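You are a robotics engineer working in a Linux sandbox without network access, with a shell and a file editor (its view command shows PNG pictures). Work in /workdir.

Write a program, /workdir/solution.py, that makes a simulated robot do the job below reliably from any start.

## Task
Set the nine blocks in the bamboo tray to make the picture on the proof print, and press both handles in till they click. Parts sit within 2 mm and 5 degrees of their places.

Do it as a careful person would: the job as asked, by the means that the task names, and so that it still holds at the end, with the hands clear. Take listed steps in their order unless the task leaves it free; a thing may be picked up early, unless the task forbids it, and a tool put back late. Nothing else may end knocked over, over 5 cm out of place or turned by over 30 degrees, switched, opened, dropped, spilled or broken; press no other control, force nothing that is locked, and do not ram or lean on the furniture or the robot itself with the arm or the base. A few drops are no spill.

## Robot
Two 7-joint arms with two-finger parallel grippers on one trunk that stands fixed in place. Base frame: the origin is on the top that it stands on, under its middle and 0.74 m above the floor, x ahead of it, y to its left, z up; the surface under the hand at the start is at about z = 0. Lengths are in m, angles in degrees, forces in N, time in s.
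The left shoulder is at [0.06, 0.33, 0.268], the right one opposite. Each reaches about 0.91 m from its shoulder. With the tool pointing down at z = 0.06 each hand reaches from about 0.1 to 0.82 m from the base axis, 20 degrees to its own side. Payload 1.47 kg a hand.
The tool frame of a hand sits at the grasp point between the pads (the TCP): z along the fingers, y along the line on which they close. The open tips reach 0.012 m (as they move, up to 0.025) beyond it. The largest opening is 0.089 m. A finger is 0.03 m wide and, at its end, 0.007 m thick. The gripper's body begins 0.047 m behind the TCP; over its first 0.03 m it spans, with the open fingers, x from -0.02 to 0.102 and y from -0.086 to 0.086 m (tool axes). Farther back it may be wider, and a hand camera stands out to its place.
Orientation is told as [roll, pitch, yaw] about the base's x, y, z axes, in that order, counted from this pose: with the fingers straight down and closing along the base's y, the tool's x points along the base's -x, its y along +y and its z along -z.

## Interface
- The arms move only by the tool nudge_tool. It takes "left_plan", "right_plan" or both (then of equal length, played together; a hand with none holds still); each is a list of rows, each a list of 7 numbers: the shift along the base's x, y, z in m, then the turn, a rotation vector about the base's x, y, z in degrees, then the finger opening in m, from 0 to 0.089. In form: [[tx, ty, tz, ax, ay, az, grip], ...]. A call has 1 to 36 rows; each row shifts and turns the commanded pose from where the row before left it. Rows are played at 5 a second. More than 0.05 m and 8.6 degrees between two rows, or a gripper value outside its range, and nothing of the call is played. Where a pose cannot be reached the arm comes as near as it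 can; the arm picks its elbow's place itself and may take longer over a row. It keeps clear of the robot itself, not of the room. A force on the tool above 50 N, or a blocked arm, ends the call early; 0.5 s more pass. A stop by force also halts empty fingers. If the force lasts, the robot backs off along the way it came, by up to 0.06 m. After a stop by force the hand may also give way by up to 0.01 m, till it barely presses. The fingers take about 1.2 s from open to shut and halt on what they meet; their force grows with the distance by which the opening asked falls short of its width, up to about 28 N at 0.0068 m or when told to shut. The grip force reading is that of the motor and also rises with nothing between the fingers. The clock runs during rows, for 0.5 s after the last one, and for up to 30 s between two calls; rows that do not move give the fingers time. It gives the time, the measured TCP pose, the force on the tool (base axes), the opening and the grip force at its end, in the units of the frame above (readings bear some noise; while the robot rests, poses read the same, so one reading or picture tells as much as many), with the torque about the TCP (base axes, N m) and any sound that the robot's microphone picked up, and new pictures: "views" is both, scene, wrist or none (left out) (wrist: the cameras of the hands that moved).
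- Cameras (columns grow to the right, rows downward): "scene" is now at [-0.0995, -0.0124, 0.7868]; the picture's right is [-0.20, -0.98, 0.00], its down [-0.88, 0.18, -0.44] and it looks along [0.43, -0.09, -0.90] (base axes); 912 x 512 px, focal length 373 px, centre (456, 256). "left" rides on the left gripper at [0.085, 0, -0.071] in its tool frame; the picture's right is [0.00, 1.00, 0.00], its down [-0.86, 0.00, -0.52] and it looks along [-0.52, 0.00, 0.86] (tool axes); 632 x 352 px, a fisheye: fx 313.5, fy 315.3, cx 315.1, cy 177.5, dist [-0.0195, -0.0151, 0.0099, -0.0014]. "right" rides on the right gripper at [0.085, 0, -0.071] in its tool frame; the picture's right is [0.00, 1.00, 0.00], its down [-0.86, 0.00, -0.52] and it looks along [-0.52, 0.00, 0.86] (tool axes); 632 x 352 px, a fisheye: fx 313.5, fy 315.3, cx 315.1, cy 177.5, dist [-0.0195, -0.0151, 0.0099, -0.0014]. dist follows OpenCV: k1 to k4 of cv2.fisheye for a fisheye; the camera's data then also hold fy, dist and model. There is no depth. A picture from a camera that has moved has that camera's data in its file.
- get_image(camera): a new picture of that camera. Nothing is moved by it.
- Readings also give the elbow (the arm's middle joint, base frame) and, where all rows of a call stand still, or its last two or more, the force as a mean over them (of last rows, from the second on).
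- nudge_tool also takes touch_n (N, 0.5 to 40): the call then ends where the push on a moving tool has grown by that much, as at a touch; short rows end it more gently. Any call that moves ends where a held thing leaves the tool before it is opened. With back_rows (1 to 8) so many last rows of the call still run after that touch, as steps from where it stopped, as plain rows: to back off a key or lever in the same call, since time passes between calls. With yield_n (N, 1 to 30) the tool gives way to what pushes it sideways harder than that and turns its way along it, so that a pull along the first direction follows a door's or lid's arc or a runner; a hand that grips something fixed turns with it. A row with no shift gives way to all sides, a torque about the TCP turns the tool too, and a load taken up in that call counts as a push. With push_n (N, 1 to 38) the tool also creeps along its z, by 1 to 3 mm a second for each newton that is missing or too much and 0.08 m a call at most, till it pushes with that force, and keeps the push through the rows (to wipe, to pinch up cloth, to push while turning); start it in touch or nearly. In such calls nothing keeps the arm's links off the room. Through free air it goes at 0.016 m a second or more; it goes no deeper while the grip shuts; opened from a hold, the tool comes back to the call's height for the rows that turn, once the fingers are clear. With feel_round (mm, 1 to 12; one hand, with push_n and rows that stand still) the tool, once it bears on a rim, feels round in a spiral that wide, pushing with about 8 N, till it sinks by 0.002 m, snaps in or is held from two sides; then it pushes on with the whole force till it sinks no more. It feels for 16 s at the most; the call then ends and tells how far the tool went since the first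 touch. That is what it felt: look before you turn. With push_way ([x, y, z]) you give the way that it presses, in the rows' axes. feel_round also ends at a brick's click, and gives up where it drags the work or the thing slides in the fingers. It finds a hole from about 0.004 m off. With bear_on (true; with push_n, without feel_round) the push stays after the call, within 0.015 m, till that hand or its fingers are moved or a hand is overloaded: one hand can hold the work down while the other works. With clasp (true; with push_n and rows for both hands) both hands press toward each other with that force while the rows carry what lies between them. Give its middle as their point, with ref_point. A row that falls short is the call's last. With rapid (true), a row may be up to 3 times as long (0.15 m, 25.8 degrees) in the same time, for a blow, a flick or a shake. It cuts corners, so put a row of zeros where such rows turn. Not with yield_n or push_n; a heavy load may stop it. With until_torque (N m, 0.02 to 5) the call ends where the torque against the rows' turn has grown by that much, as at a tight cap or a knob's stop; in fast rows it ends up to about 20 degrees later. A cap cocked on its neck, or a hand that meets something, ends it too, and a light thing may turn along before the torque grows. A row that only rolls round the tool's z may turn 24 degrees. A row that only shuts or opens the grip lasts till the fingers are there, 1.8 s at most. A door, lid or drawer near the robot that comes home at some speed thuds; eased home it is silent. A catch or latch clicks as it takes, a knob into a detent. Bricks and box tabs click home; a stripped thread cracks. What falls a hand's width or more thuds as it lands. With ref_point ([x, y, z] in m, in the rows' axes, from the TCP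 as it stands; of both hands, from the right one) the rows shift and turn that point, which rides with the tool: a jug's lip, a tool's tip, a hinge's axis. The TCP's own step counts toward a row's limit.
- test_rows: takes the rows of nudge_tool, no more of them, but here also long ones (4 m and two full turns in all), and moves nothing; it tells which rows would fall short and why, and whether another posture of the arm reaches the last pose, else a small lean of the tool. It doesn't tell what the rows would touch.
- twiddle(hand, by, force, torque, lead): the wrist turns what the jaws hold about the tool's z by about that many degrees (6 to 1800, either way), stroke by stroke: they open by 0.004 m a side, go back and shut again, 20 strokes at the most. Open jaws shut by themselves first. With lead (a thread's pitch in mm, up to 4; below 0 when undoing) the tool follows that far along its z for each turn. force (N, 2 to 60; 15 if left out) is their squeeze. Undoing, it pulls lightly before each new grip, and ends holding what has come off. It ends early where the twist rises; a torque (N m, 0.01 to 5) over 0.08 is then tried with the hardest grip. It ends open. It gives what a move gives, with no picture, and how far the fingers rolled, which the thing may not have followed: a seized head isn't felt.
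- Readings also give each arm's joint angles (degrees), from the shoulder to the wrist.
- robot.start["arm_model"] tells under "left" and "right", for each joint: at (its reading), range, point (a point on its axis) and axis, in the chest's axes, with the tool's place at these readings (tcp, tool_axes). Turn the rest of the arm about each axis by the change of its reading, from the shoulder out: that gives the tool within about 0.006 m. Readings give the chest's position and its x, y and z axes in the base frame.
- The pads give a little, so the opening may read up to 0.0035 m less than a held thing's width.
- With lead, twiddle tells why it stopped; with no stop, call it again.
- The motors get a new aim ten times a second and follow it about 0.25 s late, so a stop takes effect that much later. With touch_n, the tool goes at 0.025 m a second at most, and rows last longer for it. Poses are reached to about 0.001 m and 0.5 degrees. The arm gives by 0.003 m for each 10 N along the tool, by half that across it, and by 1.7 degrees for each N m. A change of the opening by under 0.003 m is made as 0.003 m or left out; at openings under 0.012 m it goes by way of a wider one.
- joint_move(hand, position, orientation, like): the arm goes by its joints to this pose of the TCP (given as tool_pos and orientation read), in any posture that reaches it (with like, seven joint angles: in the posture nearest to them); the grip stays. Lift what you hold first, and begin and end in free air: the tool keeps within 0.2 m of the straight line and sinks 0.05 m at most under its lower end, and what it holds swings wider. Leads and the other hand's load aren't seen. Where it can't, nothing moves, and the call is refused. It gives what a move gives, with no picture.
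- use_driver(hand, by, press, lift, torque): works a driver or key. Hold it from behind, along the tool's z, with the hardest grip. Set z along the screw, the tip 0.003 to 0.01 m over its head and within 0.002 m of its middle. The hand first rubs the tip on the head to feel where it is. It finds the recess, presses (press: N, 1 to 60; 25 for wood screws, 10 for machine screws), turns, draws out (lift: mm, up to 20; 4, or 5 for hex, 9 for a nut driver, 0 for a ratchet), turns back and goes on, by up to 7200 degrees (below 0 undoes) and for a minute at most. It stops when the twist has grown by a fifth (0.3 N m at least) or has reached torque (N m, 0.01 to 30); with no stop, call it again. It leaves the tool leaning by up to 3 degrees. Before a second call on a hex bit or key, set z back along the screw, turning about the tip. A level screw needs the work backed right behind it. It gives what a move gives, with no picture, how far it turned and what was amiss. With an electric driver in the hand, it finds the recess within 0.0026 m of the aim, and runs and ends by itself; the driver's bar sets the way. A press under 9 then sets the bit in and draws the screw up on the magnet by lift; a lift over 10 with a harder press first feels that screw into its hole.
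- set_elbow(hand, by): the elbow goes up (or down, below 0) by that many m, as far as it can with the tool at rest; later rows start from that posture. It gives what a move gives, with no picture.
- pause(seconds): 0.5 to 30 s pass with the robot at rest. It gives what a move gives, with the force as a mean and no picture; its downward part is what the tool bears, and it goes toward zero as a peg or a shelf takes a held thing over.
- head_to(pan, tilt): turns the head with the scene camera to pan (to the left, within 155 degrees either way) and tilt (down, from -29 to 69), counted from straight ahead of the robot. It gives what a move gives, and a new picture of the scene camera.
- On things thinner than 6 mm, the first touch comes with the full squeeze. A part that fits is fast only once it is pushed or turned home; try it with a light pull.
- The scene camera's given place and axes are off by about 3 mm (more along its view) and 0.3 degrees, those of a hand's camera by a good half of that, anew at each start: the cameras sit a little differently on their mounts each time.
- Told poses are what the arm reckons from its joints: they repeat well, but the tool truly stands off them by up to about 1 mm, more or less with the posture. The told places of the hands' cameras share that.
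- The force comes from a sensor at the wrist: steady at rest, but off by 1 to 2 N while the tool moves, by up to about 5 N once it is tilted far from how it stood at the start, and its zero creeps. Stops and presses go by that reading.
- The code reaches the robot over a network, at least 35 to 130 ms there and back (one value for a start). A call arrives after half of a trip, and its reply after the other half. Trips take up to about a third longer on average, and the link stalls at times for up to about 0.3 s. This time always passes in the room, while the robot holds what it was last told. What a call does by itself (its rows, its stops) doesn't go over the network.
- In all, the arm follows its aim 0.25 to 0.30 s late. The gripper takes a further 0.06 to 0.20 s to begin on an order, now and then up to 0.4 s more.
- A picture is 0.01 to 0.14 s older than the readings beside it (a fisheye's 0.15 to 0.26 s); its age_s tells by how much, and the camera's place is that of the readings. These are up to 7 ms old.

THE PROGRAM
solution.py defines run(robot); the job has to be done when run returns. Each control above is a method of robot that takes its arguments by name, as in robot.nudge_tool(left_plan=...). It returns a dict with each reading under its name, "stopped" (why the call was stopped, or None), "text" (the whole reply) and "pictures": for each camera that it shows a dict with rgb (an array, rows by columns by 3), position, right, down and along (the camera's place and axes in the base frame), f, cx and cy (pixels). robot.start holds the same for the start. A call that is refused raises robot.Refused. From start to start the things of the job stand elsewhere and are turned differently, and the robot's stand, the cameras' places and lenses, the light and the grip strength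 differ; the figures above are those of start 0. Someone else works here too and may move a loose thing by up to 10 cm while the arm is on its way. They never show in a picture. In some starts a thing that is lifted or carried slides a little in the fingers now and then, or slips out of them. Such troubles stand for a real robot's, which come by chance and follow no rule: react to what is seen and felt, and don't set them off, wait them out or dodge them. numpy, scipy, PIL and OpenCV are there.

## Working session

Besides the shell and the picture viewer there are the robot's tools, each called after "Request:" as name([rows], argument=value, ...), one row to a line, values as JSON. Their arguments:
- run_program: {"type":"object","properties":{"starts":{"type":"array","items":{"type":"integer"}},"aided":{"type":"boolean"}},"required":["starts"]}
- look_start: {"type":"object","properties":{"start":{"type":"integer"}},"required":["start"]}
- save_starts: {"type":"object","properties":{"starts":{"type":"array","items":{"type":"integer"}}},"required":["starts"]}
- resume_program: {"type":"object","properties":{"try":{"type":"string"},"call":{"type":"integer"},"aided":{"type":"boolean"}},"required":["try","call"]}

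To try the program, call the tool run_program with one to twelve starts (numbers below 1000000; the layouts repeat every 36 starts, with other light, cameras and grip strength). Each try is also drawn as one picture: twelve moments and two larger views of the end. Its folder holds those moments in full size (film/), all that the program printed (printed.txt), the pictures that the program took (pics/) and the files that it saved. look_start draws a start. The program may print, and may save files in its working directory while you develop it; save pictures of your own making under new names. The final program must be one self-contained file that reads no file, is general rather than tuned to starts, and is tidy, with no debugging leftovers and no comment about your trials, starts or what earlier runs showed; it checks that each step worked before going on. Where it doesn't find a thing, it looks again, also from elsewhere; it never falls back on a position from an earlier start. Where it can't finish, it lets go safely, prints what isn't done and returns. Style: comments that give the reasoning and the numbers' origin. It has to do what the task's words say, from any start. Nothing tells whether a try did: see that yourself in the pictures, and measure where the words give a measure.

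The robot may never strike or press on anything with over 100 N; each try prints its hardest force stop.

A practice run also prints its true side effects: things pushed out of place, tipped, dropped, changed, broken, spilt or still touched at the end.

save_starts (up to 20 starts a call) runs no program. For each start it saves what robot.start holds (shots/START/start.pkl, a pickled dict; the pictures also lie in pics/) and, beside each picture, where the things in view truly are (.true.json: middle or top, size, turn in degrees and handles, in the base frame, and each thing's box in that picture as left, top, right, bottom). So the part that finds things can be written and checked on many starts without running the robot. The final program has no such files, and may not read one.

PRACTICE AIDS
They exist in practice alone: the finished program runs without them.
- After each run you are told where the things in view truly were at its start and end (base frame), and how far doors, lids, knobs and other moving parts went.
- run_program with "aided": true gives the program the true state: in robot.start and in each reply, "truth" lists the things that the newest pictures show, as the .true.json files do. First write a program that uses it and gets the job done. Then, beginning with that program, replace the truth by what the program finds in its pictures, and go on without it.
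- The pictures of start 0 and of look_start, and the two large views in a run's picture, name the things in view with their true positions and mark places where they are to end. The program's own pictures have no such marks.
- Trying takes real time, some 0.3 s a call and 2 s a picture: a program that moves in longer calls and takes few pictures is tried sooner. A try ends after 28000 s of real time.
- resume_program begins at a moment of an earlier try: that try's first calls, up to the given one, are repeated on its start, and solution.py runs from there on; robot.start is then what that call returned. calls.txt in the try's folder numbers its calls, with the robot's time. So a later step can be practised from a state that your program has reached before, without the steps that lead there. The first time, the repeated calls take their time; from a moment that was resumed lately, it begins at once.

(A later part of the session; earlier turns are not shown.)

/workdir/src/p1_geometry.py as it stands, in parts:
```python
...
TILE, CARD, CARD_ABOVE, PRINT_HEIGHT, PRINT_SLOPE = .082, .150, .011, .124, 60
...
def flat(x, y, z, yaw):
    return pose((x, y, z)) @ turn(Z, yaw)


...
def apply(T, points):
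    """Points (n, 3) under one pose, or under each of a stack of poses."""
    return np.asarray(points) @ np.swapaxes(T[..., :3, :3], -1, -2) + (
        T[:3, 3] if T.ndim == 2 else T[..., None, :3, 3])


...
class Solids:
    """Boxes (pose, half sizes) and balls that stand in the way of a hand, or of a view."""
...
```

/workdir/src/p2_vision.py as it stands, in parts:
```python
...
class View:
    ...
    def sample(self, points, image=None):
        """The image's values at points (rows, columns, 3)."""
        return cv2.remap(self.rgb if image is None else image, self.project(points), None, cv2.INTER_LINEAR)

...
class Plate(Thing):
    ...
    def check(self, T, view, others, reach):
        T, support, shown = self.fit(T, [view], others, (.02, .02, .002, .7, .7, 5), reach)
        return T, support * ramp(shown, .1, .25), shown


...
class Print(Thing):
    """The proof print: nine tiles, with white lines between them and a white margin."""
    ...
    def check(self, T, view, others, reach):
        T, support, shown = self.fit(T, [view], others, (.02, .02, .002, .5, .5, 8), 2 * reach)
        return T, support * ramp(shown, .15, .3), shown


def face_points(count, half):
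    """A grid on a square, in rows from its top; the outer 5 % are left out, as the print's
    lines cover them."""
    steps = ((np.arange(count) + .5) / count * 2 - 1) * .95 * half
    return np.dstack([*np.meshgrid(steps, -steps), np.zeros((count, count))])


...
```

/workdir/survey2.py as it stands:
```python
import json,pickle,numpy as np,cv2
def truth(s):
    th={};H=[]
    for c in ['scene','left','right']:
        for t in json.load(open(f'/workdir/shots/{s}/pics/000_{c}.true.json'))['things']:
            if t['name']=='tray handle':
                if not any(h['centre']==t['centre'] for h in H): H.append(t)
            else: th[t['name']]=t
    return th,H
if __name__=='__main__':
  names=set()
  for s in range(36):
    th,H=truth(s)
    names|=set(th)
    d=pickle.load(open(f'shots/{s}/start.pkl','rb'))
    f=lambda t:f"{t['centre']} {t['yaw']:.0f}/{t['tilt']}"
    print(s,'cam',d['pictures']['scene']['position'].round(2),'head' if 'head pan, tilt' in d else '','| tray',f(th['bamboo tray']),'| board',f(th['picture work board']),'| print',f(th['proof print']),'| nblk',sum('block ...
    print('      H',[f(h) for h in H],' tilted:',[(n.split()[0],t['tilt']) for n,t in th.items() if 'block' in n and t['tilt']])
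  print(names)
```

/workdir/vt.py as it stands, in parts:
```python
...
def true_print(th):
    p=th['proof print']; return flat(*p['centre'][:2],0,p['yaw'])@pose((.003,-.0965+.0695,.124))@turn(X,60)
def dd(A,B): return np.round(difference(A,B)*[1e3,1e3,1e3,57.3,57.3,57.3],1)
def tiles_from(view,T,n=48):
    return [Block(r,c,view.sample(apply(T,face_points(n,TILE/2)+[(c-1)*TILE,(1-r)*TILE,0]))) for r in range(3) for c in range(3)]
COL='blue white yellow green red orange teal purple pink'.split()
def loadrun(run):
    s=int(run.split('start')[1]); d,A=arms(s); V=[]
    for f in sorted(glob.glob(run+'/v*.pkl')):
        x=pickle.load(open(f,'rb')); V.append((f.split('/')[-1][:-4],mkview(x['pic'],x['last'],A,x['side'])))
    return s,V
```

```bash
cd /workdir && cat src/p2_vision.py
```

```text
# ------------------------------------------------------------------------------------------
# Pictures
# ------------------------------------------------------------------------------------------
CELL = .002                  # m a pixel in the top views that are searched
WOOD = np.array([.21, -.30])             # the table's log(red / green) and log(blue / green)
BRIGHTER = np.ones(3) / np.sqrt(3)


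def chroma(rgb):
    """log(red / green) and log(blue / green): shade drops out. The 8 calms the noise of dark pixels."""
    return np.log((rgb[..., ::2] + 8) / (rgb[..., 1:2] + 8))


def ramp(value, low, high):
    return np.clip((value - low) / (high - low), 0, 1).astype(np.float32)


def vividness(rgb):
    """0 for the colours of board, walls, table and tray, which lie on one line of chroma from
    bluish grey to bamboo; 1 for paint that is well off that line."""
    return ramp(np.linalg.norm(off_line(chroma(rgb), (-.08, .12), (.28, -.52)), axis=-1), .09, .22)


def off_line(points, a, b):
    way = np.subtract(b, a)
    return points - a - np.clip((points - a) @ way / (way @ way), 0, 1)[..., None] * way


def blurred(image, sigma):
    return cv2.GaussianBlur(image, (0, 0), sigma)


class View:
    """A picture from a hand's fisheye camera, with the parts of the robot that block its sight."""

    def __init__(self, picture, gains, mount_error, blocked):
        self.rgb = blurred(picture['rgb'] * np.float32(gains), .6)
        axes = np.transpose([picture[name] for name in ('right', 'down', 'along')])
        self.pose = pose(picture['position'], axes) @ pose(mount_error)
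        self.eye, self.blocked = self.pose[:3, 3], blocked
        self.focal = np.float32([picture['f'], picture['fy']])
        self.centre = np.float32([picture['cx'], picture['cy']])
        self.bend = np.float32([*picture['dist'][::-1], 1])

    def project(self, points):
        c = np.float32((points - self.eye) @ self.pose[:3, :3])
        radius = np.hypot(c[..., 0], c[..., 1]) + np.float32(1e-9)
        angle = np.arctan2(radius, c[..., 2])
        stretch = angle * np.polyval(self.bend, np.minimum(angle, 1.5) ** 2) / radius
        return self.centre + self.focal * stretch[..., None] * c[..., :2]

    def frames(self, points):
        """Which points lie in the picture, whose corners outside the image circle are black."""
        uv, size = self.project(points), np.array(self.rgb.shape[1::-1])
        return ((uv > 3) & (uv < size - 4)).all(-1) & (
            np.linalg.norm(uv - self.centre, axis=-1) < size[0] / 2 - 6)

    def sees(self, points, others=Solids()):
        return self.frames(points) & ~(self.blocked + others).hide(self.eye, points)

    def sample(self, points, image=None):
        """The image's values at points (rows, columns, 3)."""
        return cv2.remap(self.rgb if image is None else image, self.project(points), None, cv2.INTER_LINEAR)

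    def pixel(self, points):
        """The size of a pixel, in m, at the distance of the points."""
        return np.linalg.norm(points - self.eye, axis=-1) / self.focal[0]

    def at_height(self, point, z):
        """The point at height z that is seen in line with the given one."""
        return self.eye + (point - self.eye) * (z - self.eye[2]) / (point[2] - self.eye[2])


class TopView:
    """A view redrawn on a level plane: rows run along y, columns along x."""

    def __init__(self, view, z, others):
        reach = np.clip(2.2 * view.eye[2], .35, .5)         # beyond that the view is too slanted
        steps = np.arange(-reach, reach, CELL)
        self.points = np.dstack([*np.meshgrid(view.eye[0] + steps, view.eye[1] + steps),
                                 np.full((len(steps),) * 2, z)])
        coarse = self.points[2::4, 2::4]
        seen = view.sees(coarse.reshape(-1, 3), others).reshape(coarse.shape[:2])
        seen &= np.linalg.norm(coarse[..., :2] - view.eye[:2], axis=-1) < reach
        seen = cv2.resize(np.uint8(seen), (len(steps),) * 2, interpolation=cv2.INTER_NEAREST)
        x, y, w, h = cv2.boundingRect(seen) if seen.any() else (0, 0, 8, 8)
        self.points, self.seen = self.points[y:y + h, x:x + w], seen[y:y + h, x:x + w]
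        self.rgb = view.sample(self.points, blurred(view.rgb, .4 * CELL * view.focal[0] / view.eye[2]))

    def relative_light(self):
        """Brightness as a share of what is usual within some 6 cm."""
        light = self.rgb.mean(-1)
        light = np.where(self.seen, light, np.median(light[self.seen > 0]) if self.seen.any() else 1)
        return light / (cv2.medianBlur(np.uint8(np.clip(light, 1, 255)), 61))

    def edge_field(self):
        """Edges as vectors of twice their angle, so that their sign doesn't matter. Their
        length levels off for steps over a tenth, which wood grain doesn't reach."""
        gy, gx = np.gradient(np.log(self.rgb + 8), axis=(0, 1))
        field = np.dstack([(gx ** 2 - gy ** 2).sum(-1), (2 * gx * gy).sum(-1)])
        return blurred(field / ((gx ** 2 + gy ** 2).sum(-1, keepdims=True) + .06 ** 2), 1.2)

    def peaks(self, feature, stencil, yaws, count, spacing):
        """The level poses at which a stencil matches a feature image best, with their scores.
        stencil(yaw) gives a square image."""
        feature = np.float32(np.atleast_3d(feature) * cv2.erode(self.seen, np.ones((3, 3)))[..., None])
        rim = [len(stencil(0)) // 2] * 4
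        feature = cv2.copyMakeBorder(feature, *rim, cv2.BORDER_CONSTANT)
        scores = np.array([cv2.matchTemplate(feature, np.float32(stencil(yaw)), cv2.TM_CCORR) for yaw in yaws])
        best, which = scores.max(0), scores.argmax(0)
        found = []
        for _ in range(count):
            _, score, _, (column, row) = cv2.minMaxLoc(best)
            found.append((score, flat(*self.points[row, column], yaws[which[row, column]])))
            cv2.circle(best, (column, row), int(spacing / CELL), 0, -1)
        return found


def stencil_points(reach, yaw):
    """The cells of a square stencil, in the frame of a thing that is turned by yaw."""
    steps = np.arange(-int(reach / CELL), int(reach / CELL) + 1) * CELL
    return apply(turn(Z, -yaw), np.dstack([*np.meshgrid(steps, steps), np.zeros((len(steps),) * 2)]))


def contrast_stencil(inside, around):
    return inside / inside.sum() - around / around.sum()


# ------------------------------------------------------------------------------------------
# Things, and how their edges are fitted to pictures
# ------------------------------------------------------------------------------------------
def marks(points, facing, across, step=(0, 0, 0), beyond=(0, 0, 0)):
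    """Points on edges, as (n, 5, 3): the point; the normal of its face; the way across the edge
    within that face; the colour step that way (zero if not known); and the normal of the face
    beyond, where the edge is a box's."""
    return np.stack(np.broadcast_arrays(points, facing, across, step, beyond), 1).astype(float)


def along_edge(middle, way, half, spacing):
    """Points along an edge, short of its ends, where other edges would disturb them."""
    half -= min(.003, half / 3)
    return middle + np.linspace(-half, half, int(2 * half / spacing) + 2)[:, None] * way


def box_marks(middle, half, spacing, step=(0, 0, 0)):
    found = []
    for facing, across in itertools.product(np.vstack([np.eye(3), -np.eye(3)]), repeat=2):
        way = np.cross(facing, across)
        if way.any():
            points = along_edge(middle + (facing + across) * half, way, np.abs(way) @ half, spacing)
            found.append(marks(points, facing, across, step, across))
    return np.vstack(found)


def hole_marks(x):
    outward = np.array([apply(turn(Z, angle), X) for angle in range(0, 360, 30)])
    return np.vstack([marks(middle + HOLE_R * outward, Z, outward, BRIGHTER)
                      for middle in lattice((-x, x), (-HOLE_Y, HOLE_Y), [0])])


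class Thing:
    """boxes and marks are in the thing's own frame; pose is None until it is found."""
    rounding = 0.

    def __init__(self, name, boxes, edge_marks):
        self.name, self.boxes, self.marks = name, boxes, edge_marks
        self.pose = self.seen_in = self.in_hand = None
        self.blur = np.inf           # the size of a pixel in the view that the pose is from
        self.outline = dots(np.vstack([apply(at, lattice(*[(-1, 0, 1)] * 3) * half) for at, half in boxes]))

    def solids(self, grown=0., T=None):
        return Solids(moved_boxes(self.pose if T is None else T,
                                  [(at, half + grown) for at, half in self.boxes]))

    def showing(self, T, eye):
        """The marks that face the eye. Where a box shows the face beyond as a mere sliver,
        its two edges can't be told apart, and only the outer one is kept."""
        to_eye = unit(apply(inv(T), eye) - self.marks[:, 0])
        facing, beyond = (self.marks[:, 1] * to_eye).sum(1), (self.marks[:, 4] * to_eye).sum(1)
        outline = beyond < 0
        return np.where(outline, facing > 0, np.where(beyond > 0, np.minimum(facing, beyond) > .25, facing > .15))

    def sightlines(self, T, view, chosen):
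        """The marks' points and the directions across them as the view sees them."""
        points, facing, across = apply(T, chosen[:, 0]), *(chosen[:, k] @ T[:3, :3].T for k in (1, 2))
        way = np.cross(facing, across)
        side = unit(np.cross(points - view.eye, way))
        side *= np.sign((side * across).sum(1, keepdims=True))
        return points + self.rounding * side, side, way

    def visible(self, T, view, others):
        chosen = self.marks[self.showing(T, view.eye)]
        points, side, _ = self.sightlines(T, view, chosen)
        beside = 2 * side * view.pixel(points)[:, None]
        return chosen[view.sees(points + beside, others) & view.sees(points - beside, others)], len(chosen)

    def edge_offsets(self, T, view, chosen, reach):
        """How many pixels off each mark the picture's edge lies, and how strong it is (its
        step per pixel as a share of the brightness). Near edges are favoured."""
        points, side, way = self.sightlines(T, view, chosen)
        pixel = view.pixel(points)[:, None, None]
        steps = np.arange(-reach - 2, reach + 3)
        across = points[:, None] + pixel * steps[:, None] * side[:, None]
        colours = sum(view.sample(across + k * pixel * way[:, None]) for k in (-1.5, 0, 1.5))
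        change = (colours[:, 2:] - colours[:, :-2]) / 2 / (colours.mean((1, 2), keepdims=True) + 60)
        step = chosen[:, None, 3]
        strength = np.where(step.any(-1), (change * step).sum(-1), np.linalg.norm(change, axis=-1))
        before, here, after = strength[:, :-2], strength[:, 1:-1], strength[:, 2:]
        crest = (here >= before) & (here > after) & (here > 0)
        best = np.argmax(crest * np.sqrt(np.abs(here)) * np.exp(-(steps[2:-2] / reach) ** 2), 1)
        before, here, after, crest = (a[np.arange(len(best)), best] for a in (before, here, after, crest))
        offset = best - reach + (after - before) / (2 * np.maximum(2 * here - before - after, 1e-9))
        return np.where(crest, offset, 0), crest * here, points, side / pixel[:, 0]

    def fit(self, T, views, others, spread, reach=.005, axes=np.eye(3)):
        """Move T until the marks lie on the pictures' edges. spread is how far T may be off,
        along (m) and about (degrees) the axes. Returns the pose, the share of the visible marks
        that found their edge, and the share of the marks that are visible."""
        start = T
        prior = np.kron(np.eye(2), axes).T / np.r_[spread[:3], np.radians(spread[3:])][:, None]
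        for k, share in enumerate((1, 1, .7, .5, .35, .25, 0, 0, 0)):
            if k % 3 == 0:
                chosen = [self.visible(T, view, others) for view in views]
                count = sum(len(found) for found, _ in chosen)
                if count < 12:
                    return start, 0., 0.
            rows, offsets, weights, scales = [], [], [], []
            for view, (found, _) in zip(views, chosen):
                if len(found):
                    pixels = int(np.clip(share * reach / np.median(view.pixel(apply(T, found[:, 0]))), 2, 16))
                    offset, strength, points, side = self.edge_offsets(T, view, found, pixels)
                    rows.append(np.c_[side, np.cross(points - T[:3, 3], side)])
                    offsets.append(offset)
                    weights.append(ramp(strength, .02, .08))
                    scales.append(np.full(len(found), .3 * pixels))
            J, offset, weight, scale = (np.concatenate(a) for a in (rows, offsets, weights, scales))
            x = np.zeros(6)
            for _ in range(3):
                w = weight / (1 + ((offset - J @ x) / scale) ** 2) ** 2 / (1 + scale ** 2)
                x = np.linalg.solve((J.T * w) @ J + prior.T @ prior,
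                                    (J.T * w) @ offset + prior.T @ prior @ difference(T, start))
            T = varied(T, x)
        found = ramp(weight, 0, .5) * np.exp(-((offset - J @ x) / 1.2) ** 2)
        return T, found.mean(), count / sum(facing for _, facing in chosen)


class Plate(Thing):
    """The tray or the board: it lies about level, and is known by its outline and holes."""

    def __init__(self, name, boxes, edge_marks, height):
        super().__init__(name, boxes, edge_marks)
        self.height = height

    def stencil(self, yaw):
        points, facing, across = (self.marks[:, k] @ turn(Z, yaw)[:3, :3].T for k in range(3))
        rim = int(.16 / CELL)
        cells = np.round(points[:, :2] / CELL).astype(int) + rim
        upper = ((facing[:, 2] > .5) | (across[:, 2] > .5)) & ((cells >= 0) & (cells <= 2 * rim)).all(1)
        normal = (facing + across)[upper]
        stencil = np.zeros((2 * rim + 1, 2 * rim + 1, 2))
        stencil[cells[upper, 1], cells[upper, 0]] = np.c_[normal[:, 0] ** 2 - normal[:, 1] ** 2,
                                                          2 * normal[:, 0] * normal[:, 1]]
        return stencil

    def guesses(self, view, top):
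        found = top.peaks(top.edge_field(), self.stencil, range(0, 180 if self.name == 'tray' else 360, 4), 4, .03)
        return [pose(view.at_height(T[:3, 3], self.height), T[:3, :3]) for _, T in found]

    def check(self, T, view, others, reach):
        T, support, shown = self.fit(T, [view], others, (.02, .02, .002, .7, .7, 5), reach)
        return T, support * ramp(shown, .1, .25), shown


def make_tray():
    walls = [marks(along_edge(middle - POCKET * inward + (up - 1) * POCKET_DEPTH / 2 * Z,
                              np.cross(inward, Z), POCKET, .007), inward, up * Z, BRIGHTER)
             for middle in lattice(*[(-PITCH, 0, PITCH)] * 2, [0])
             for inward in (X, Y, -X, -Y) for up in (-1, 1)]
    middle = -TRAY[2] * Z
    return Plate('tray', [(pose(middle), TRAY)],
                 np.vstack([*walls, hole_marks(HOLE_X), box_marks(middle, TRAY, .007)]), TRAY_TOP)


def make_board():
    parts = [(-HOLDER[2] * Z, HOLDER), (np.array([-HOLDER_AT, 0, BOARD[2] - HOLDER_TOP]), BOARD)]
    return Plate('board', [(pose(middle), half) for middle, half in parts],
                 np.vstack([hole_marks(HOLDER_HOLE_X), *(box_marks(*part, .007) for part in parts)]), HOLDER_TOP)


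class Print(Thing):
    """The proof print: nine tiles, with white lines between them and a white margin."""

    def __init__(self):
        lines = [marks(along_edge(at * across, np.cross(across, Z), 1.5 * TILE, .008), Z, across, BRIGHTER)
                 for across in (X, Y, -X, -Y) for at in (-TILE / 2 - .001, TILE / 2 - .001, 1.5 * TILE)]
        # The box takes in the stand, which reaches 0.17 m behind the card's face.
        super().__init__('print', [(pose((0, CARD_ABOVE, -.085)), np.array([CARD, CARD, .085]))], np.vstack(lines))

    def guesses(self, view, top):
        """It stands ahead of the robot and faces it: try those places for paint within a margin."""
        paint = blurred(vividness(view.rgb), 2) - .5
        inner = lattice(*[np.linspace(-1.35, 1.35, 6) * TILE] * 2, [0])
        margin = np.vstack([along_edge(1.62 * TILE * across, np.cross(across, Z), 1.5 * TILE, .04)
                            for across in (X, Y, -X, -Y)])
        places = lattice(np.arange(.3, .85, .01), np.arange(-.6, .6, .01), [PRINT_HEIGHT])
        found = []
        for yaw in range(-130, -49, 8):
            R = turn(Z, yaw) @ turn(X, PRINT_SLOPE)
            score = sum(sign * view.sample(places[:, None] + apply(R, points), paint).mean(1)
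                        for sign, points in ((1, inner), (-1, margin)))
            found.append((score.max(), shifted(R, places[score.argmax()])))
        return [T for _, T in sorted(found, key=lambda entry: -entry[0])[:3]]

    def check(self, T, view, others, reach):
        T, support, shown = self.fit(T, [view], others, (.02, .02, .002, .5, .5, 8), 2 * reach)
        return T, support * ramp(shown, .15, .3), shown


def face_points(count, half):
    """A grid on a square, in rows from its top; the outer 5 % are left out, as the print's
    lines cover them."""
    steps = ((np.arange(count) + .5) / count * 2 - 1) * .95 * half
    return np.dstack([*np.meshgrid(steps, -steps), np.zeros((count, count))])


def signature(faces):
    """Unit vectors that say what faces (..., n, n, 3) look like. Half is their layout of hue,
    which glare leaves alone; half is their pattern, less a slope of light across them."""
    n = faces.shape[-2]
    slopes = unit(np.c_[np.ones(n * n), face_points(n, 1).reshape(-1, 3)[:, :2]].T).astype(np.float32)
    colours = np.swapaxes(faces.reshape(*faces.shape[:-3], n * n, 3), -1, -2)
    hue = colours - colours.mean(-2, keepdims=True)
    pattern = colours - colours.mean(-1, keepdims=True)
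    pattern = pattern - (pattern.mean(-2, keepdims=True) @ slopes.T) @ slopes
    return np.concatenate([unit(part.reshape(*faces.shape[:-3], -1)) for part in (hue, pattern)], -1) * .5 ** .5


def rest_on_level(thing, T, view):
    """One picture gives distance less well than direction: so slide the thing along the line
    of sight until its lowest corner is at a known surface, if one is near."""
    lowest = apply(T, thing.outline[:, :3])[:, 2].min()
    levels = np.array([0, BOARD_TOP, HOLDER_TOP, TRAY_TOP - POCKET_DEPTH, TRAY_TOP]) - lowest
    rise = levels[np.argmin(np.abs(levels))]
    return T if abs(rise) > 6 * view.pixel(T[:3, 3]) else pose(
        view.at_height(T[:3, 3], T[2, 3] + rise), T[:3, :3])


class Block(Thing):
    """One block, known by its tile of the print."""
    COARSE, FINE = 10, 24

    def __init__(self, row, column, tile):
        tile = np.float32(tile)
        gy, gx = np.gradient(blurred(tile, 1.), axis=(0, 1))
        angle = np.arctan2(2 * (gx * gy).sum(-1), (gx ** 2 - gy ** 2).sum(-1)) / 2
        step = gx * np.cos(angle)[..., None] + gy * np.sin(angle)[..., None]
        strength = np.linalg.norm(step, axis=-1)
        x, y = np.meshgrid(*[np.arange(len(tile))] * 2)
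        behind, ahead = (cv2.remap(strength, *np.float32([x + s * np.cos(angle), y + s * np.sin(angle)]),
                                   cv2.INTER_LINEAR) for s in (-1, 1))
        crest = (strength > np.maximum(behind, ahead)) & (strength > .06 * tile.mean())
        crest[:3] = crest[-3:] = crest[:, :3] = crest[:, -3:] = False
        drawing = marks(face_points(len(tile), BLOCK[0])[crest] + BLOCK[2] * Z, Z,
                        np.dstack([np.cos(angle), -np.sin(angle), 0 * angle])[crest], unit(step[crest]))
        super().__init__(f'block in row {row + 1}, column {column + 1}', [(pose(), BLOCK)],
                         np.vstack([box_marks(0 * Z, BLOCK, .003), drawing[::len(drawing) // 60 + 1]]))
        self.seat = pose(((column - 1) * PITCH, (1 - row) * PITCH, BLOCK[2] - POCKET_DEPTH))
        # A block that is turned left by quarter turns shows its tile turned that way.
        self.looks = {n: signature(np.array([np.rot90(cv2.resize(
            blurred(tile, .35 * len(tile) / n), (n, n), interpolation=cv2.INTER_LINEAR), k) for k in range(4)]))
            for n in (self.COARSE, self.FINE)}

    @staticmethod
    def faces(view, poses, n):
        """What the view shows where the faces of blocks at these poses would be."""
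        points = apply(poses, face_points(n, BLOCK[0]).reshape(-1, 3) + BLOCK[2] * Z)
        image = blurred(view.rgb, .3 * 2 * BLOCK[0] / n / view.pixel(poses[0, :3, 3]))
        return signature(view.sample(points, image).reshape(-1, n, n, 3))

    def check(self, T, view, others, reach):
        T, support, shown = self.fit(T, [view], others, (.01, .01, .006, 10, 10, 10), reach)
        likeness = self.looks[self.FINE] @ self.faces(view, T[None], self.FINE)[0]
        quality = min(support + .2, ramp(likeness[0], .5, .95)) * (likeness.argmax() == 0)
        return T, quality * ramp(shown, .4, .7), shown


def block_guesses(view, top, blocks):
    """Poses at which each of the blocks may be: patches that are painted or white, matched
    with the tiles at all turns, level and tipped."""
    paint = np.maximum(vividness(top.rgb), ramp(top.relative_light(), 1.2, 1.4))
    radius = np.linalg.norm(stencil_points(.044, 0), axis=-1)
    stencil = contrast_stencil(radius < .023, .5 * (radius > .034) * (radius < .044))
    tips = [pose()] + [turn(axis, 16) for axis in (X, Y, -X, -Y)]
    trials = np.array([pose(shift) @ tip @ turn(Z, yaw) @ pose(-BLOCK[2] * Z) for tip in tips
                       for shift in lattice(*[np.linspace(-.009, .009, 7)] * 2, [0]) for yaw in range(0, 90, 10)])
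    guesses = {block: [] for block in blocks}
    for score, at in top.peaks(paint, lambda yaw: stencil, [0], 14, .035):
        if score > .15:
            faces = Block.faces(view, at @ trials, Block.COARSE)
            for block in blocks:
                likeness = (faces @ block.looks[Block.COARSE].T).reshape(len(tips), -1)
                for tip, best in enumerate(likeness.argmax(1)):
                    T = at @ trials[tip * len(trials) // len(tips) + best // 4] @ turn(Z, 90 * (best % 4))
                    guesses[block].append((likeness[tip, best], T))
    return {block: [T for likeness, T in sorted(found, key=lambda entry: -entry[0])[:5] if likeness > .65]
            for block, found in guesses.items()}


class Handle(Thing):
    """A dark brown bar on two posts; its light pegs hardly stand out from wood."""
    rounding = .0015

    def __init__(self, number):
        parts = [(BAR_AT, BAR)] + [(np.array([0, y, POST_Z]), POST) for y in (-HOLE_Y, HOLE_Y)]
        pegs = [(pose((0, y, HANDLE_FOOT + PEG_LENGTH / 2)), np.array([PEG_R, PEG_R, PEG_LENGTH / 2]))
                for y in (-HOLE_Y, HOLE_Y)]
        super().__init__(f'handle {number}', [(pose(middle), half) for middle, half in parts] + pegs,
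                         np.vstack([box_marks(middle, half - self.rounding, .003, BRIGHTER) for middle, half in parts]))

    def showing(self, T, eye):
        """Only its outline shows: edges with the face beyond turned away, and no part behind."""
        eye = apply(inv(T), eye)
        ray = unit(self.marks[:, 0] - eye)
        side = self.marks[:, 1] * np.abs((self.marks[:, 2] * ray).sum(1, keepdims=True))
        side = unit(side + self.marks[:, 2] * np.abs((self.marks[:, 1] * ray).sum(1, keepdims=True)))
        past = self.marks[:, 0] + (self.rounding + .0015) * side
        return (((self.marks[:, 1] * ray).sum(1) < 0) & ((self.marks[:, 4] * ray).sum(1) > 0)
                & ~Solids(self.boxes).hide(eye, eye + 2 * (past - eye)))

    def guesses(self, view, top):
        """Dark bars, each taken as a handle's at all the ways in which it can lie or stand."""
        def stencil(yaw):
            x, y, _ = np.abs(stencil_points(.066, yaw)).transpose(2, 0, 1)
            return contrast_stencil((x < .007) & (y < .052),
                                    ((np.abs(x - .019) < .005) & (y < .028)) | ((x < .01) & (np.abs(y - .063) < .004)))
        dark = ramp(top.relative_light(), .8, .55) * self.brownness(top.rgb)
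        found = []
        for score, at in top.peaks(dark, stencil, range(0, 180, 6), 3, .025):
            for roll in (90, -90, 65, -65, 115, -115, 0, 180) * (score > .3):
                T = pose(R=at[:3, :3]) @ turn(Y, roll) @ pose(-BAR_AT)
                height = BOARD[2] - apply(T, self.outline[:, :3])[:, 2].min()
                found.append(shifted(T, view.at_height(at[:3, 3], height)))
        return found

    @staticmethod
    def brownness(rgb):
        return ramp(np.linalg.norm(off_line(chroma(rgb), (.2, -.1), (.42, -.28)), axis=-1), .25, .12)

    def check(self, T, view, others, reach):
        T, support, shown = self.fit(T, [view], others, (.01, .01, .008, 15, 15, 15), reach)
        core = np.vstack([np.linspace(*apply(at, np.outer((-.8, .8), half * (half == half.max()))), 8)
                          for at, half in self.boxes[:3]])
        return T, support * ramp(shown, .3, .6) * ramp(self.brownness(view.sample(apply(T, core)[None])).mean(), .3, .7), shown
```

```bash
cd /workdir && cat src/p3_motion.py
```

```text
# ------------------------------------------------------------------------------------------
# Moving the arms
# ------------------------------------------------------------------------------------------
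OPEN = .089
CEILING_OF_PARTS = .068      # a handle that is seated in the tray, the tallest part, ends at 0.064
CRUISE = .085                # the lowest point of hand and load at the ends of a long move
ARM_GAP, FINGER_GAP = .010, .0015      # kept round the ball outlines, and at the tips in a grasp
JOINT_WEIGHTS = np.array([1, 1, .7, .7, .4, .4, .3])     # about how far each joint moves things


class Trouble(Exception):
    """A step didn't work out; the caller looks again and tries anew."""


class Arm(Kinematics):
    def __init__(self, side, start):
        super().__init__(side, start)
        self.side, self.outward = side, np.sign(self.shoulder[1])
        self.opening, self.load = OPEN, None         # the opening asked, and the part held
        self.read(start)
        self.aim = self.tool
        self.waypoints = self.spread_postures()

    def read(self, reply):
        angles = Rotation.from_euler('xyz', reply[self.side + '_orientation'], degrees=True)
        self.tool = pose(reply[self.side + '_tool_pos'], angles.as_matrix() @ DOWN)
        self.q = np.array(reply[self.side + '_joint angles'])
        self.width = reply[self.side + '_grip_width']
        self.force = np.array(reply[self.side + '_ft_force'])

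    def spread_postures(self, count=500):
        """Postures with the hand pointing about down over the work area, to route through."""
        rng, found = np.random.default_rng(0), []
        while len(found) < count:
            place = rng.uniform((.1, -.2, .12), (.5, .55, rng.choice((.16, .42)))) * (1, self.outward, 1)
            q = self.solve(varied(flat(*place, rng.uniform(0, 360)) @ pose(R=DOWN),
                                  np.r_[0, 0, 0, rng.normal(0, .15, 3)]), 12)
            q = q[self.slack(q) > 10]
            found += list(rng.permutation(q)[:2])
        return np.array(found)

    def hand_balls(self, width=None):
        """Gripper and load in the tool's frame; with a width, the bare gripper at that opening."""
        balls = [BODY_BALLS, finger_balls(self.width if width is None else width)]
        if self.load and width is None:
            balls.append(moved_balls(self.load.in_hand, self.load.outline))
        return np.vstack(balls)

    def solids(self, q=None, width=None):
        """The whole arm as an obstacle."""
        links, tool = self.arm_balls(self.q if q is None else q)
        tool = self.tool if q is None else tool[0]
        hand = self.hand_balls(width)
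        return Solids(moved_boxes(tool, finger_boxes(self.width if width is None else width)),
                      np.vstack([links[0], moved_balls(tool, hand[hand[:, 3] > 0])]))

    def own_gap(self, links, hand):
        """Distance of the wrist and the hand from this arm's own column and upper arm."""
        outer = np.concatenate([links[:, -len(LINK_BALLS[-1]):], hand[:, hand[0, :, 3] > 0]], 1)
        upper = links[:, :len(LINK_BALLS[0]) + len(LINK_BALLS[1])]
        between = np.linalg.norm(outer[:, :, None, :3] - upper[:, None, :, :3], axis=-1)
        return np.minimum((between - outer[:, :, None, 3] - upper[:, None, :, 3]).min((1, 2)),
                          Solids(balls=self.column_balls()).gap(np.concatenate([outer, hand], 1)))

    def postures(self, T, solids, hand):
        """The postures that reach T with the links clear, and how awkward each one is."""
        q = self.solve(T, 4)
        q = q[self.slack(q) > 5]
        if not len(q):
            return q, np.zeros(0)
        links, _ = self.arm_balls(q)
        gap = np.minimum(solids.gap(links), self.own_gap(
            links, np.broadcast_to(moved_balls(T, hand), (len(q), *hand.shape))))
        # The controller shifts the elbow a little during rows: so room to spare counts, and
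        # so does distance from the joint limits, a stretched elbow and a straight wrist.
        room = np.min([self.slack(q), q[:, 3] - 20, np.abs(q[:, 5]) - 10], 0)
        cost = 3 * np.maximum(25 - room, 0) + 2000 * np.maximum(.05 - gap, 0)
        return q[gap > ARM_GAP], cost[gap > ARM_GAP]

    def approach(self, poses, solids, hand):
        """Like postures, for the first pose, if the arm can go on from it to the others."""
        q, cost = self.postures(poses[-1], solids, hand)
        for T in poses[-2::-1]:
            if not len(q):
                break
            before, own = self.postures(T, solids, hand)
            jump = cdist(before, q, 'chebyshev')
            onward = np.where(jump < 25, cost, np.inf).min(1, initial=np.inf)
            q, cost = before[onward < np.inf], np.maximum(own, onward)[onward < np.inf]
        return q, cost

    def effort(self, q, cost, since=None):
        """The cost of the best of some postures, with the way there."""
        way = np.linalg.norm((q - (self.q if since is None else since)) * JOINT_WEIGHTS, axis=1)
        return np.min(cost + way, initial=np.inf)

    def route(self, goals, cost, solids):
        """Postures from here to the best goal, joined by clear straight lines in joint space.
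        Lines are checked only once they lie on the shortest route."""
        hand = self.hand_balls()

        def spare(q):
            links, tool = self.arm_balls(q)
            balls = moved_balls(tool, hand)
            lowest = (balls[..., 2] - balls[..., 3]).min(1)
            return np.min([solids.gap(links) - ARM_GAP, solids.gap(balls) - ARM_GAP,
                           self.own_gap(links, balls), lowest - CEILING_OF_PARTS], 0), lowest

        best = np.argsort(cost + np.linalg.norm((goals - self.q) * JOINT_WEIGHTS, axis=1))
        best = best[np.unique(np.round(goals[best] / 25), axis=0, return_index=True)[1]]
        nodes = np.vstack([self.q, goals[best], self.waypoints])
        room, lowest = spare(nodes)
        ends = np.arange(1, 1 + len(best))
        # Each stop costs a little, and with a load a high one costs more: what slips falls less far.
        toll = 10 + (600 * np.maximum(lowest - .12, 0) if self.load else 0 * lowest)
        length = cdist(nodes * JOINT_WEIGHTS, nodes * JOINT_WEIGHTS) + toll[:, None]
        length[:, 1 + len(best):][:, room[1 + len(best):] < 0] = np.inf
        clear = set()
        for _ in range(150):
            far, before = dijkstra(length, indices=0, return_predecessors=True)
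            path = [ends[np.argmin(far[ends] + cost[best])]]
            if far[path[0]] == np.inf:
                break
            while path[0]:
                path.insert(0, before[path[0]])
            for a, b in zip(path, path[1:]):
                if (a, b) not in clear:
                    steps = int(np.abs((nodes[b] - nodes[a]) * JOINT_WEIGHTS).sum() / 2.5) + 2
                    room_on_line, height = spare(np.linspace(nodes[a], nodes[b], steps))
                    too_high = self.load and height.max() > max(lowest[a], lowest[b]) + .06
                    # An end that is already tight may be left, or reached, by a line no tighter.
                    if too_high or room_on_line.min() < min(0, room[a], room[b]) - .001:
                        length[a, b] = np.inf
                        break
                    clear.add((a, b))
            else:
                return nodes[path]
        raise Trouble(f'no clear way for the {self.side} arm')


class Mover:
    """The robot's calls, with the readings kept."""

    def __init__(self, robot):
        self.robot = robot
        self.arms = self.left, self.right = Arm('left', robot.start), Arm('right', robot.start)

    def other(self, arm):
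        return self.right if arm is self.left else self.left

    def call(self, control, **arguments):
        try:
            reply = getattr(self.robot, control)(**arguments)
        except self.robot.Refused as refusal:
            raise Trouble(f'{control} was refused: {refusal}')
        for arm in self.arms:
            arm.read(reply)
            # Rows count from the commanded pose; after a stop that is no longer where they led.
            off, turned = apart(arm.aim, arm.tool)
            if reply['stopped'] or off > .003 or turned > 2:
                arm.aim = arm.tool
        return reply

    def swing(self, arm, route):
        """Follow a route. joint_move picks its own way, so it is given short pieces."""
        for a, b in zip(route, route[1:]):
            pieces = int(np.abs((b - a) * JOINT_WEIGHTS).max() / 35) + 1
            for q in np.linspace(a, b, pieces + 1)[1:]:
                arm.aim = T = arm.links(q)[-1][0]
                angles = Rotation.from_matrix(T[:3, :3] @ DOWN).as_euler('xyz', degrees=True)
                reply = self.call('joint_move', hand=arm.side, position=T[:3, 3].tolist(),
                                  orientation=angles.tolist(), like=q.tolist())
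                if reply['stopped'] or np.abs(arm.q - q).max() > 30:
                    raise Trouble(f'the {arm.side} arm stopped on its way: {reply["stopped"]}')

    def play(self, arm, poses, **options):
        """One row to each of the poses. Rows are played to 0.1 mm, so they are rounded here,
        and each makes up for the rounding of the one before."""
        rows = []
        for T in poses:
            d = difference(arm.aim, T)
            shift, spin = np.round(d[:3], 4), np.round(np.degrees(d[3:]), 1)
            arm.aim = varied(arm.aim, np.r_[shift, np.radians(spin)])
            rows.append([*shift.tolist(), *spin.tolist(), arm.opening])
        return self.call('nudge_tool', **{arm.side + '_plan': rows}, **options)

    def line(self, arm, T, step=.02, opening=None, **options):
        """Move the tool straight to T, in rows of about that step."""
        arm.opening = arm.opening if opening is None else opening
        way, turned = apart(arm.aim, T)
        shares = np.linspace(0, 1, min(int(max(way / step, turned / 6)), 35) + 2)[1:]
        return self.play(arm, [varied(arm.aim, s * difference(arm.aim, T)) for s in shares], **options)

    def grip(self, arm, opening):
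        return self.line(arm, arm.aim, opening=opening)
```

```bash
cd /workdir && cat vt.py t_all.py t_rep.py explib.py exp6.py
```

```text
import pickle,time,glob,numpy as np,cv2,sys
np.set_printoptions(precision=3,suppress=True,linewidth=200)
for p in('p1_geometry','p2_vision','p3_motion'): exec(compile(open(f'/workdir/src/{p}.py').read(),p,'exec'))
from survey2 import truth
from mont import mont
Arm.spread_postures=lambda s:None
def arms(s):
    d=pickle.load(open(f'shots/{s%36}/start.pkl','rb')); return d,{k:Arm(k,d) for k in('left','right')}
def mkview(pic,last,A,side,gains=(1,1,1),err=(0,0,0)):
    for a in A.values(): a.read(last)
    o=A['left' if side=='right' else 'right']; a=A[side]
    own=Solids(moved_boxes(a.tool,[(T,h+.002) for T,h in finger_boxes(a.width)]),moved_balls(a.tool,finger_balls(a.width)[finger_balls(a.width)[:,3]>0]))
    return View(pic,gains,err,own+o.solids()+MAST+Solids(balls=np.vstack([x.column_balls() for x in A.values()]+[a.arm_balls(a.q)[0][0][:13]])))
def draw(view,items,scale=2,others=Solids()):
    im=cv2.resize(np.uint8(np.clip(view.rgb[...,::-1],0,255)),None,fx=scale,fy=scale,interpolation=cv2.INTER_CUBIC)
    for th,T in items:
        ch,_=th.visible(T,view,others); P,_,_=th.sightlines(T,view,ch)
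        for u in (view.project(P)+.5)*scale-.5: cv2.circle(im,(int(u[0]*16),int(u[1]*16)),12,(0,255,0),-1,cv2.LINE_AA,4)
    return im
def best(th,guesses,view,others=Solids(),reach=.005):
    r=[th.check(T,view,others,reach) for T in guesses]
    return max(r,key=lambda x:x[1]) if r else (None,0,0)
def true_print(th):
    p=th['proof print']; return flat(*p['centre'][:2],0,p['yaw'])@pose((.003,-.0965+.0695,.124))@turn(X,60)
def dd(A,B): return np.round(difference(A,B)*[1e3,1e3,1e3,57.3,57.3,57.3],1)
def tiles_from(view,T,n=48):
    return [Block(r,c,view.sample(apply(T,face_points(n,TILE/2)+[(c-1)*TILE,(1-r)*TILE,0]))) for r in range(3) for c in range(3)]
COL='blue white yellow green red orange teal purple pink'.split()
def loadrun(run):
    s=int(run.split('start')[1]); d,A=arms(s); V=[]
    for f in sorted(glob.glob(run+'/v*.pkl')):
        x=pickle.load(open(f,'rb')); V.append((f.split('/')[-1][:-4],mkview(x['pic'],x['last'],A,x['side'])))
    return s,V
from vt import *
import multiprocessing as mp
cv2.setNumThreads(1)
def one(run):
    s,V=loadrun(run); th,H=truth(s); out=[]
    P=Print(); pv=[v for n,v in V if 'print' in n][0]
    P.pose,q,sh=P.check(true_print(th),pv,Solids(),.005); blocks=tiles_from(pv,P.pose)
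    oth=P.solids(); tray=make_tray(); board=make_board(); h=Handle(1)
    for n,v in V:
        if 'print' in n: continue
        t0=time.time(); top=TopView(v,.022,oth); t1=time.time()
        for thing,key in((tray,'bamboo tray'),(board,'picture work board')):
            T,q,sh=best(thing,thing.guesses(v,top),v,oth,.008); t=th[key]
            G=flat(*t['centre'][:2],thing.height,t['yaw'])@pose((.29*(thing is board),0,0))
            if thing is tray and apart(G,T)[1]>90: G=G@turn(Z,180)
            out.append((thing.name,s,n,q,sh,dd(G,T),v.sees(G[None,:3,3],oth)[0],v.pixel(G[:3,3]),T))
        t2=time.time()
        g=block_guesses(v,top,blocks); t3=time.time()
        for b,c in zip(blocks,COL):
            t=th[c+' picture block']; G=flat(*t['centre'],t['yaw']); vis=v.sees(apply(G,lattice((-.02,.02),(-.02,.02),[.006])),oth).all()
            T,q,sh=best(b,g[b],v,oth)
            if T is not None: T=rest_on_level(b,T,v); e=dd(G,T); e[3]=round(tilt(T[:3,2])-t['tilt'],1); e[4]=t['tilt']; e[5]=round((np.degrees(np.arctan2(T[1,0],T[0,0]))-t['yaw']+180)%360-180,1)
            else: e=np.full(6,np.nan)
            out.append((c,s,n,q,sh,e,vis,v.pixel(G[:3,3]),T))
        t4=time.time()
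        res=sorted([h.check(T,v,oth,.005) for T in h.guesses(v,top)],key=lambda r:-r[1])
        for t in H:
            c=np.array(t['centre']); near=[r for r in res if np.linalg.norm(r[0][:3,3]-c)<.035]
            vis=v.sees(c+lattice((-.03,.03),(-.03,.03),[0]),oth).all()
            if near: T,q,sh=near[0]; T=rest_on_level(h,T,v); e=np.r_[np.round((T[:3,3]-c)*1e3,1),round(tilt(T[:3,2])-t['tilt'],1),t['tilt'],0]
            else: T,q,sh,e=None,0,0,np.full(6,np.nan)
            out.append(('handle',s,n,q,sh,e,vis,v.pixel(c),T))
        far=[r for r in res if all(np.linalg.norm(r[0][:3,3]-t['centre'])>=.035 for t in H)]
        if far and len(H)==2: out.append(('nohandle',s,n,far[0][1],far[0][2],np.r_[far[0][0][:3,3],0,0,0],False,v.pixel(far[0][0][:3,3]),far[0][0]))
        t5=time.time()
    print(run,'times',np.diff([t0,t1,t2,t3,t4,t5]).round(2),flush=True)
    return out
if __name__=='__main__':
    runs=sorted(glob.glob('runs/009_*'))[:int(sys.argv[1])]
    with mp.Pool(2) as p: R=sum(p.map(one,runs,1),[])
    pickle.dump(R,open('tmp/R.pkl','wb'))
import pickle,numpy as np,sys
np.set_printoptions(precision=1,suppress=True,linewidth=200)
R=pickle.load(open('tmp/R.pkl','rb')); thr=float(sys.argv[1]); show=sys.argv[2:]
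def wrong(r):
    e=r[5]
    if r[0] in('tray','board'): return np.abs(e[:3]).max()>6 or abs(e[5])>2
    return np.abs(e[:3]).max()>7 or abs(e[5])>8 or abs(e[3])>(20 if r[0]=='handle' else 9)
for n in dict.fromkeys(r[0] for r in R):
    rs=[r for r in R if r[0]==n]
    if n=='nohandle': print(n,np.sort([r[3] for r in rs])[::-1][:10].round(2).tolist()); continue
    acc=[r for r in rs if r[3]>thr]; good=[r for r in acc if not wrong(r)]; vis=[r for r in rs if r[6] and r[7]<.0014]
    cl=np.array([r[5] for r in good if r[7]<.00075]).reshape(-1,6)
    print('%-7s vis %d found %d | acc %d wrong %d | q good %.2f/%.2f | rms'%(n,len(vis),sum(r[3]>thr and not wrong(r) for r in vis),len(acc),len(acc)-len(good),np.percentile([r[3] for r in good],10),np.median([r[3] for r in good])),np.sqrt(np.mean([r[5]**2 for r in good],0))[[0,1,2,3,5]],'close',len(cl),np.sqrt(np.mean(cl**2,0))[[0,1,2,3,5]] if len(cl) else '')
    if n in show or 'all' in show:
        for r in rs:
            if (r[3]>thr and wrong(r)) or (r[6] and r[7]<.0014 and r[3]<=thr): print('     ',r[1],r[2],'q %.2f sh %.2f'%r[3:5],r[5],r[6],'px %.2f'%(r[7]*1e3))
import pickle, time
MOUNT = pose(CAMERA_AT, CAMERA_AXES)
class Exp(Mover):
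    n=0
    def call(s,control,**a):
        r=super().call(control,**a); s.last=r; return r
    def room(s,arm,other=True):
        o=s.other(arm)
        return s.fixed+MAST+Solids(balls=o.column_balls())+(o.solids() if other else Solids())
    def snap(s,arm,tag):
        s.call('pause',seconds=.5)
        r=s.robot.get_image(camera=arm.side)
        d=dict(pic=r['pictures'][arm.side],side=arm.side,last={k:v for k,v in s.last.items() if k not in('pictures','truth')},truth=r.get('truth'))
        pickle.dump(d,open(f'v{s.n:02d}_{tag}.pkl','wb')); s.n+=1
        return r
    def go(s,arm,T):
        q,c=arm.postures(T,s.room(arm),arm.hand_balls())
        if not len(q): raise Trouble('no posture')
        r=arm.route(q,c,s.room(arm)); t=s.last['time']; s.swing(arm,r)
        if np.abs(arm.q-r[-1]).max()>5 or len(r)>3: print('go',arm.side,T[:3,3].round(3),'nodes',len(r),'q',np.round(r[-1]),'err',np.round(arm.q-r[-1]),'dt',round(s.last['time']-t,1),np.round(difference(T,arm.tool)*[1e3,1e3,1e3,57,57,57],1))
    def park(s,arm):
        T=flat(.27,.36*arm.outward,.40,0)@pose(R=DOWN)
        best=min((flat(.27,.36*arm.outward,.40,y)@pose(R=DOWN) for y in range(0,360,45)),key=lambda T:arm.effort(*arm.postures(T,s.room(arm),arm.hand_balls())))
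        if np.linalg.norm(arm.tool[:3,3]-T[:3,3])>.02: s.go(arm,best)
    def look(s,spot,dist,ways,arms,tag):
        best=(np.inf,)
        for arm in arms:
            sol=s.room(arm); hand=arm.hand_balls()
            for k,way in enumerate(ways):
                eye=spot+dist*way
                if (sol+Solids(balls=arm.column_balls())).hide(eye,spot+lattice((-.03,.03),(-.03,.03),(.02,))).any() and tag!='print': continue
                x=unit(np.cross(X,way))
                for roll in range(0,360,45):
                    T=pose(eye,np.c_[x,np.cross(-way,x),-way])@turn(Z,roll)@turn(X,-8)@inv(MOUNT)
                    b=moved_balls(T,hand)
                    if tilt(-T[:3,2])>55 or sol.gap(b)<.015: continue
                    e=arm.effort(*arm.postures(T,sol,hand))+80*(k>0)
                    if e<best[0]: best=(e,arm,T)
        if best[0]==np.inf: print('cannot look',spot); return
        _,arm,T=best
        s.go(arm,T); s.snap(arm,tag)

def setup(robot):
    np.set_printoptions(suppress=True,linewidth=200)
    s=Exp(robot); s.last=robot.start
    s.tr=tr={t['name']:t for t in robot.start['truth']}
    p=tr['proof print']; b=tr['picture work board']
    s.P=flat(*p['centre'][:2],0,p['yaw'])@pose((.003,-.0965+.0695,.124))@turn(X,60); B=flat(*b['centre'],b['yaw'])
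    s.fixed=Solids([(s.P@pose((0,.011,-.085)),np.array([.152,.152,.087])),(pose((0,0,-.5)),np.array([2,2,.5])),(B@pose((1.13,0,0)),np.array([.5,2,2])),(B@pose((0,.93,0)),np.array([2,.5,2]))])
    for arm in s.arms: s.line(arm,shifted(arm.tool,[0,0,.37-arm.tool[2,3]]),step=.04)
    return s
def run(robot):
    s=setup(robot)
    ways=[apply(turn(Z,a)@turn(Y,22),Z) for a in range(0,360,45)]
    things=robot.start['truth']; rng=np.random.default_rng(int(abs(s.tr['proof print']['centre'][1])*1e4))
    todo=[t for t in things if 'handle' in t['name']]+sorted([t for t in things if 'block' in t['name']],key=lambda t:-t['tilt']+rng.uniform(0,20))[:4]
    for arm,spots in((s.right,[(.3,-.35),(.3,-.05),(.08,-.17),(.48,-.35)]),(s.left,[(.3,.25),(.08,.15),(.48,.25)])):
        s.park(s.other(arm))
        try:
            for sp in spots: s.look(np.array([*sp,0]),.33,[ways[i] for i in rng.permutation(8)[:4]],[arm],'survey')
            s.look(s.P[:3,3],.30,[s.P[:3,2]],[arm],'print')
            s.grip(arm,.058)
            for t in todo:
                if (t['centre'][1]<0)!=(arm is s.right): continue
                z=.085+.0215
                c=[flat(*t['centre'][:2],z,t['yaw']+k*90)@pose(R=DOWN) for k in range(4)]
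                c=[T for T in c if s.room(arm).gap(moved_balls(T,arm.hand_balls()))>.012]
                e=[arm.effort(*arm.postures(T,s.room(arm),arm.hand_balls())) for T in c]
                if len(e) and min(e)<np.inf: s.go(arm,c[np.argmin(e)]); s.snap(arm,'close_'+t['name'].split()[0])
                else: print('no close look at',t['name'])
        except Trouble as e: print('TROUBLE',e)
    s.park(s.left)
    print('time',s.last['time'])
```

```bash
cd /workdir && cat mont.py survey2.py | head -60; ls runs/009_start1/; cat > t_b1.py <<'E'
from vt import *
ims=[];labs=[]
for run in ['runs/009_start1','runs/009_start10','runs/009_start13']:
    s,V=loadrun(run); th,H=truth(s)
    P=Print(); pv=[v for n,v in V if 'print' in n][0]
    P.pose,q,sh=P.check(true_print(th),pv,Solids(),.005); blocks=tiles_from(pv,P.pose)
    for n,v in V:
        c=n.split('_')[-1]
        if c not in COL: continue
        t=th[c+' picture block']; G=flat(*t['centre'],t['yaw']); b=blocks[COL.index(c)]
        T,q,sh=b.check(G,v,Solids(),.005)
        print(s,n,t['tilt'],t['centre'],dd(G,T),q.round(2),v.eye)
        if t['tilt']>2: continue
        pts=face_points(200,.03/.95)
        a=v.sample(apply(G,pts+[0,0,.006])); r,cc=divmod(COL.index(c),3)
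        p=pv.sample(apply(P.pose,pts*TILE/.046+[(cc-1)*TILE,(1-r)*TILE,0]))
        im=np.uint8(np.clip(np.hstack([a,p]),0,255))[...,::-1].copy()
        for o in (0,200): cv2.rectangle(im,(o+23,23),(o+176,176),(0,255,0),1)
        ims.append(im)
while len(ims)%3: ims.append(ims[0]*0)
cv2.imwrite('tmp/a.png',np.vstack([np.hstack(ims[i:i+3]) for i in range(0,len(ims),3)]))
E
python3 t_b1.py
```

```text
import sys,cv2,numpy as np
def mont(files,out,cols=2,scale=1.0):
    ims=[]
    for f in files:
        im=cv2.imread(f) if isinstance(f,str) else f.copy()
        if scale!=1: im=cv2.resize(im,None,fx=scale,fy=scale,interpolation=cv2.INTER_CUBIC if scale>1 else cv2.INTER_AREA)
        if isinstance(f,str): cv2.putText(im,f.split('/')[-1][:-4],(5,15),0,.5,(0,255,255),1)
        ims.append(im)
    h=max(i.shape[0] for i in ims); w=max(i.shape[1] for i in ims)
    ims=[cv2.copyMakeBorder(i,0,h-i.shape[0],0,w-i.shape[1],cv2.BORDER_CONSTANT) for i in ims]
    while len(ims)%cols: ims.append(np.zeros_like(ims[0]))
    cv2.imwrite(out,np.vstack([np.hstack(ims[i:i+cols]) for i in range(0,len(ims),cols)]),[cv2.IMWRITE_JPEG_QUALITY,92])
if __name__=='__main__':
    mont(sys.argv[4:],sys.argv[1],int(sys.argv[2]),float(sys.argv[3]))
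import json,pickle,numpy as np,cv2
def truth(s):
    th={};H=[]
    for c in ['scene','left','right']:
        for t in json.load(open(f'/workdir/shots/{s}/pics/000_{c}.true.json'))['things']:
            if t['name']=='tray handle':
                if not any(h['centre']==t['centre'] for h in H): H.append(t)
            else: th[t['name']]=t
    return th,H
if __name__=='__main__':
  names=set()
  for s in range(36):
    th,H=truth(s)
    names|=set(th)
    d=pickle.load(open(f'shots/{s}/start.pkl','rb'))
    f=lambda t:f"{t['centre']} {t['yaw']:.0f}/{t['tilt']}"
    print(s,'cam',d['pictures']['scene']['position'].round(2),'head' if 'head pan, tilt' in d else '','| tray',f(th['bamboo tray']),'| board',f(th['picture work board']),'| print',f(th['proof print']),'| nblk',sum('block' in n for n in th))
    print('      H',[f(h) for h in H],' tilted:',[(n.split()[0],t['tilt']) for n,t in th.items() if 'block' in n and t['tilt']])
  print(names)
calls.txt
film
film.png
pics
printed.txt
solution.py
v00_survey.pkl
v01_survey.pkl
v02_survey.pkl
v03_survey.pkl
v04_print.pkl
v05_close_tray.pkl
v06_close_tray.pkl
v07_close_teal.pkl
v08_close_blue.pkl
v09_survey.pkl
v10_survey.pkl
v11_survey.pkl
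v12_print.pkl
v13_close_red.pkl
v14_close_yellow.pkl
1 v07_close_teal 0 [0.509, -0.348, 0.006] [ 1.3  0.9 -1.  -1.6  0.3 -0.3] 1.0 [ 0.481 -0.268  0.177]
1 v08_close_blue 0 [0.31, -0.285, 0.017] [ 0.7  1.8 -1.5  0.4 -0.3  0.3] 0.9 [ 0.225 -0.281  0.177]
1 v13_close_red 16 [0.451, 0.063, 0.013] [-0.3  1.2 -4.4  1.  17.1  0.2] 1.0 [ 0.444 -0.022  0.176]
1 v14_close_yellow 16 [0.454, 0.125, 0.012] [-0.5  1.  -3.8  0.2 16.5  0.3] 1.0 [0.452 0.039 0.176]
10 v07_close_teal 12 [0.194, -0.186, 0.012] [ -0.8   0.5  -2.2   0.6 -12.1  -0.2] 1.0 [ 0.273 -0.219  0.177]
10 v12_close_white 0 [0.339, 0.26, 0.017] [ 3.   0.1 -6.4 -1.6  2.7 -0.2] 0.95 [0.259 0.229 0.176]
10 v13_close_red 0 [0.446, 0.306, 0.017] [ 4.2  0.6 -8.  -0.1 -0.7 -0.4] 1.0 [0.365 0.279 0.176]
10 v14_close_orange 0 [0.051, 0.162, 0.006] [-0.3  3.5 -6.2 -0.7 -0.4 -0.3] 0.86 [0.07  0.078 0.176]
13 v07_close_green 0 [0.13, -0.134, 0.006] [ 1.   2.1 -2.6 -0.1  0.8 -0.3] 1.0 [ 0.215 -0.129  0.177]
```

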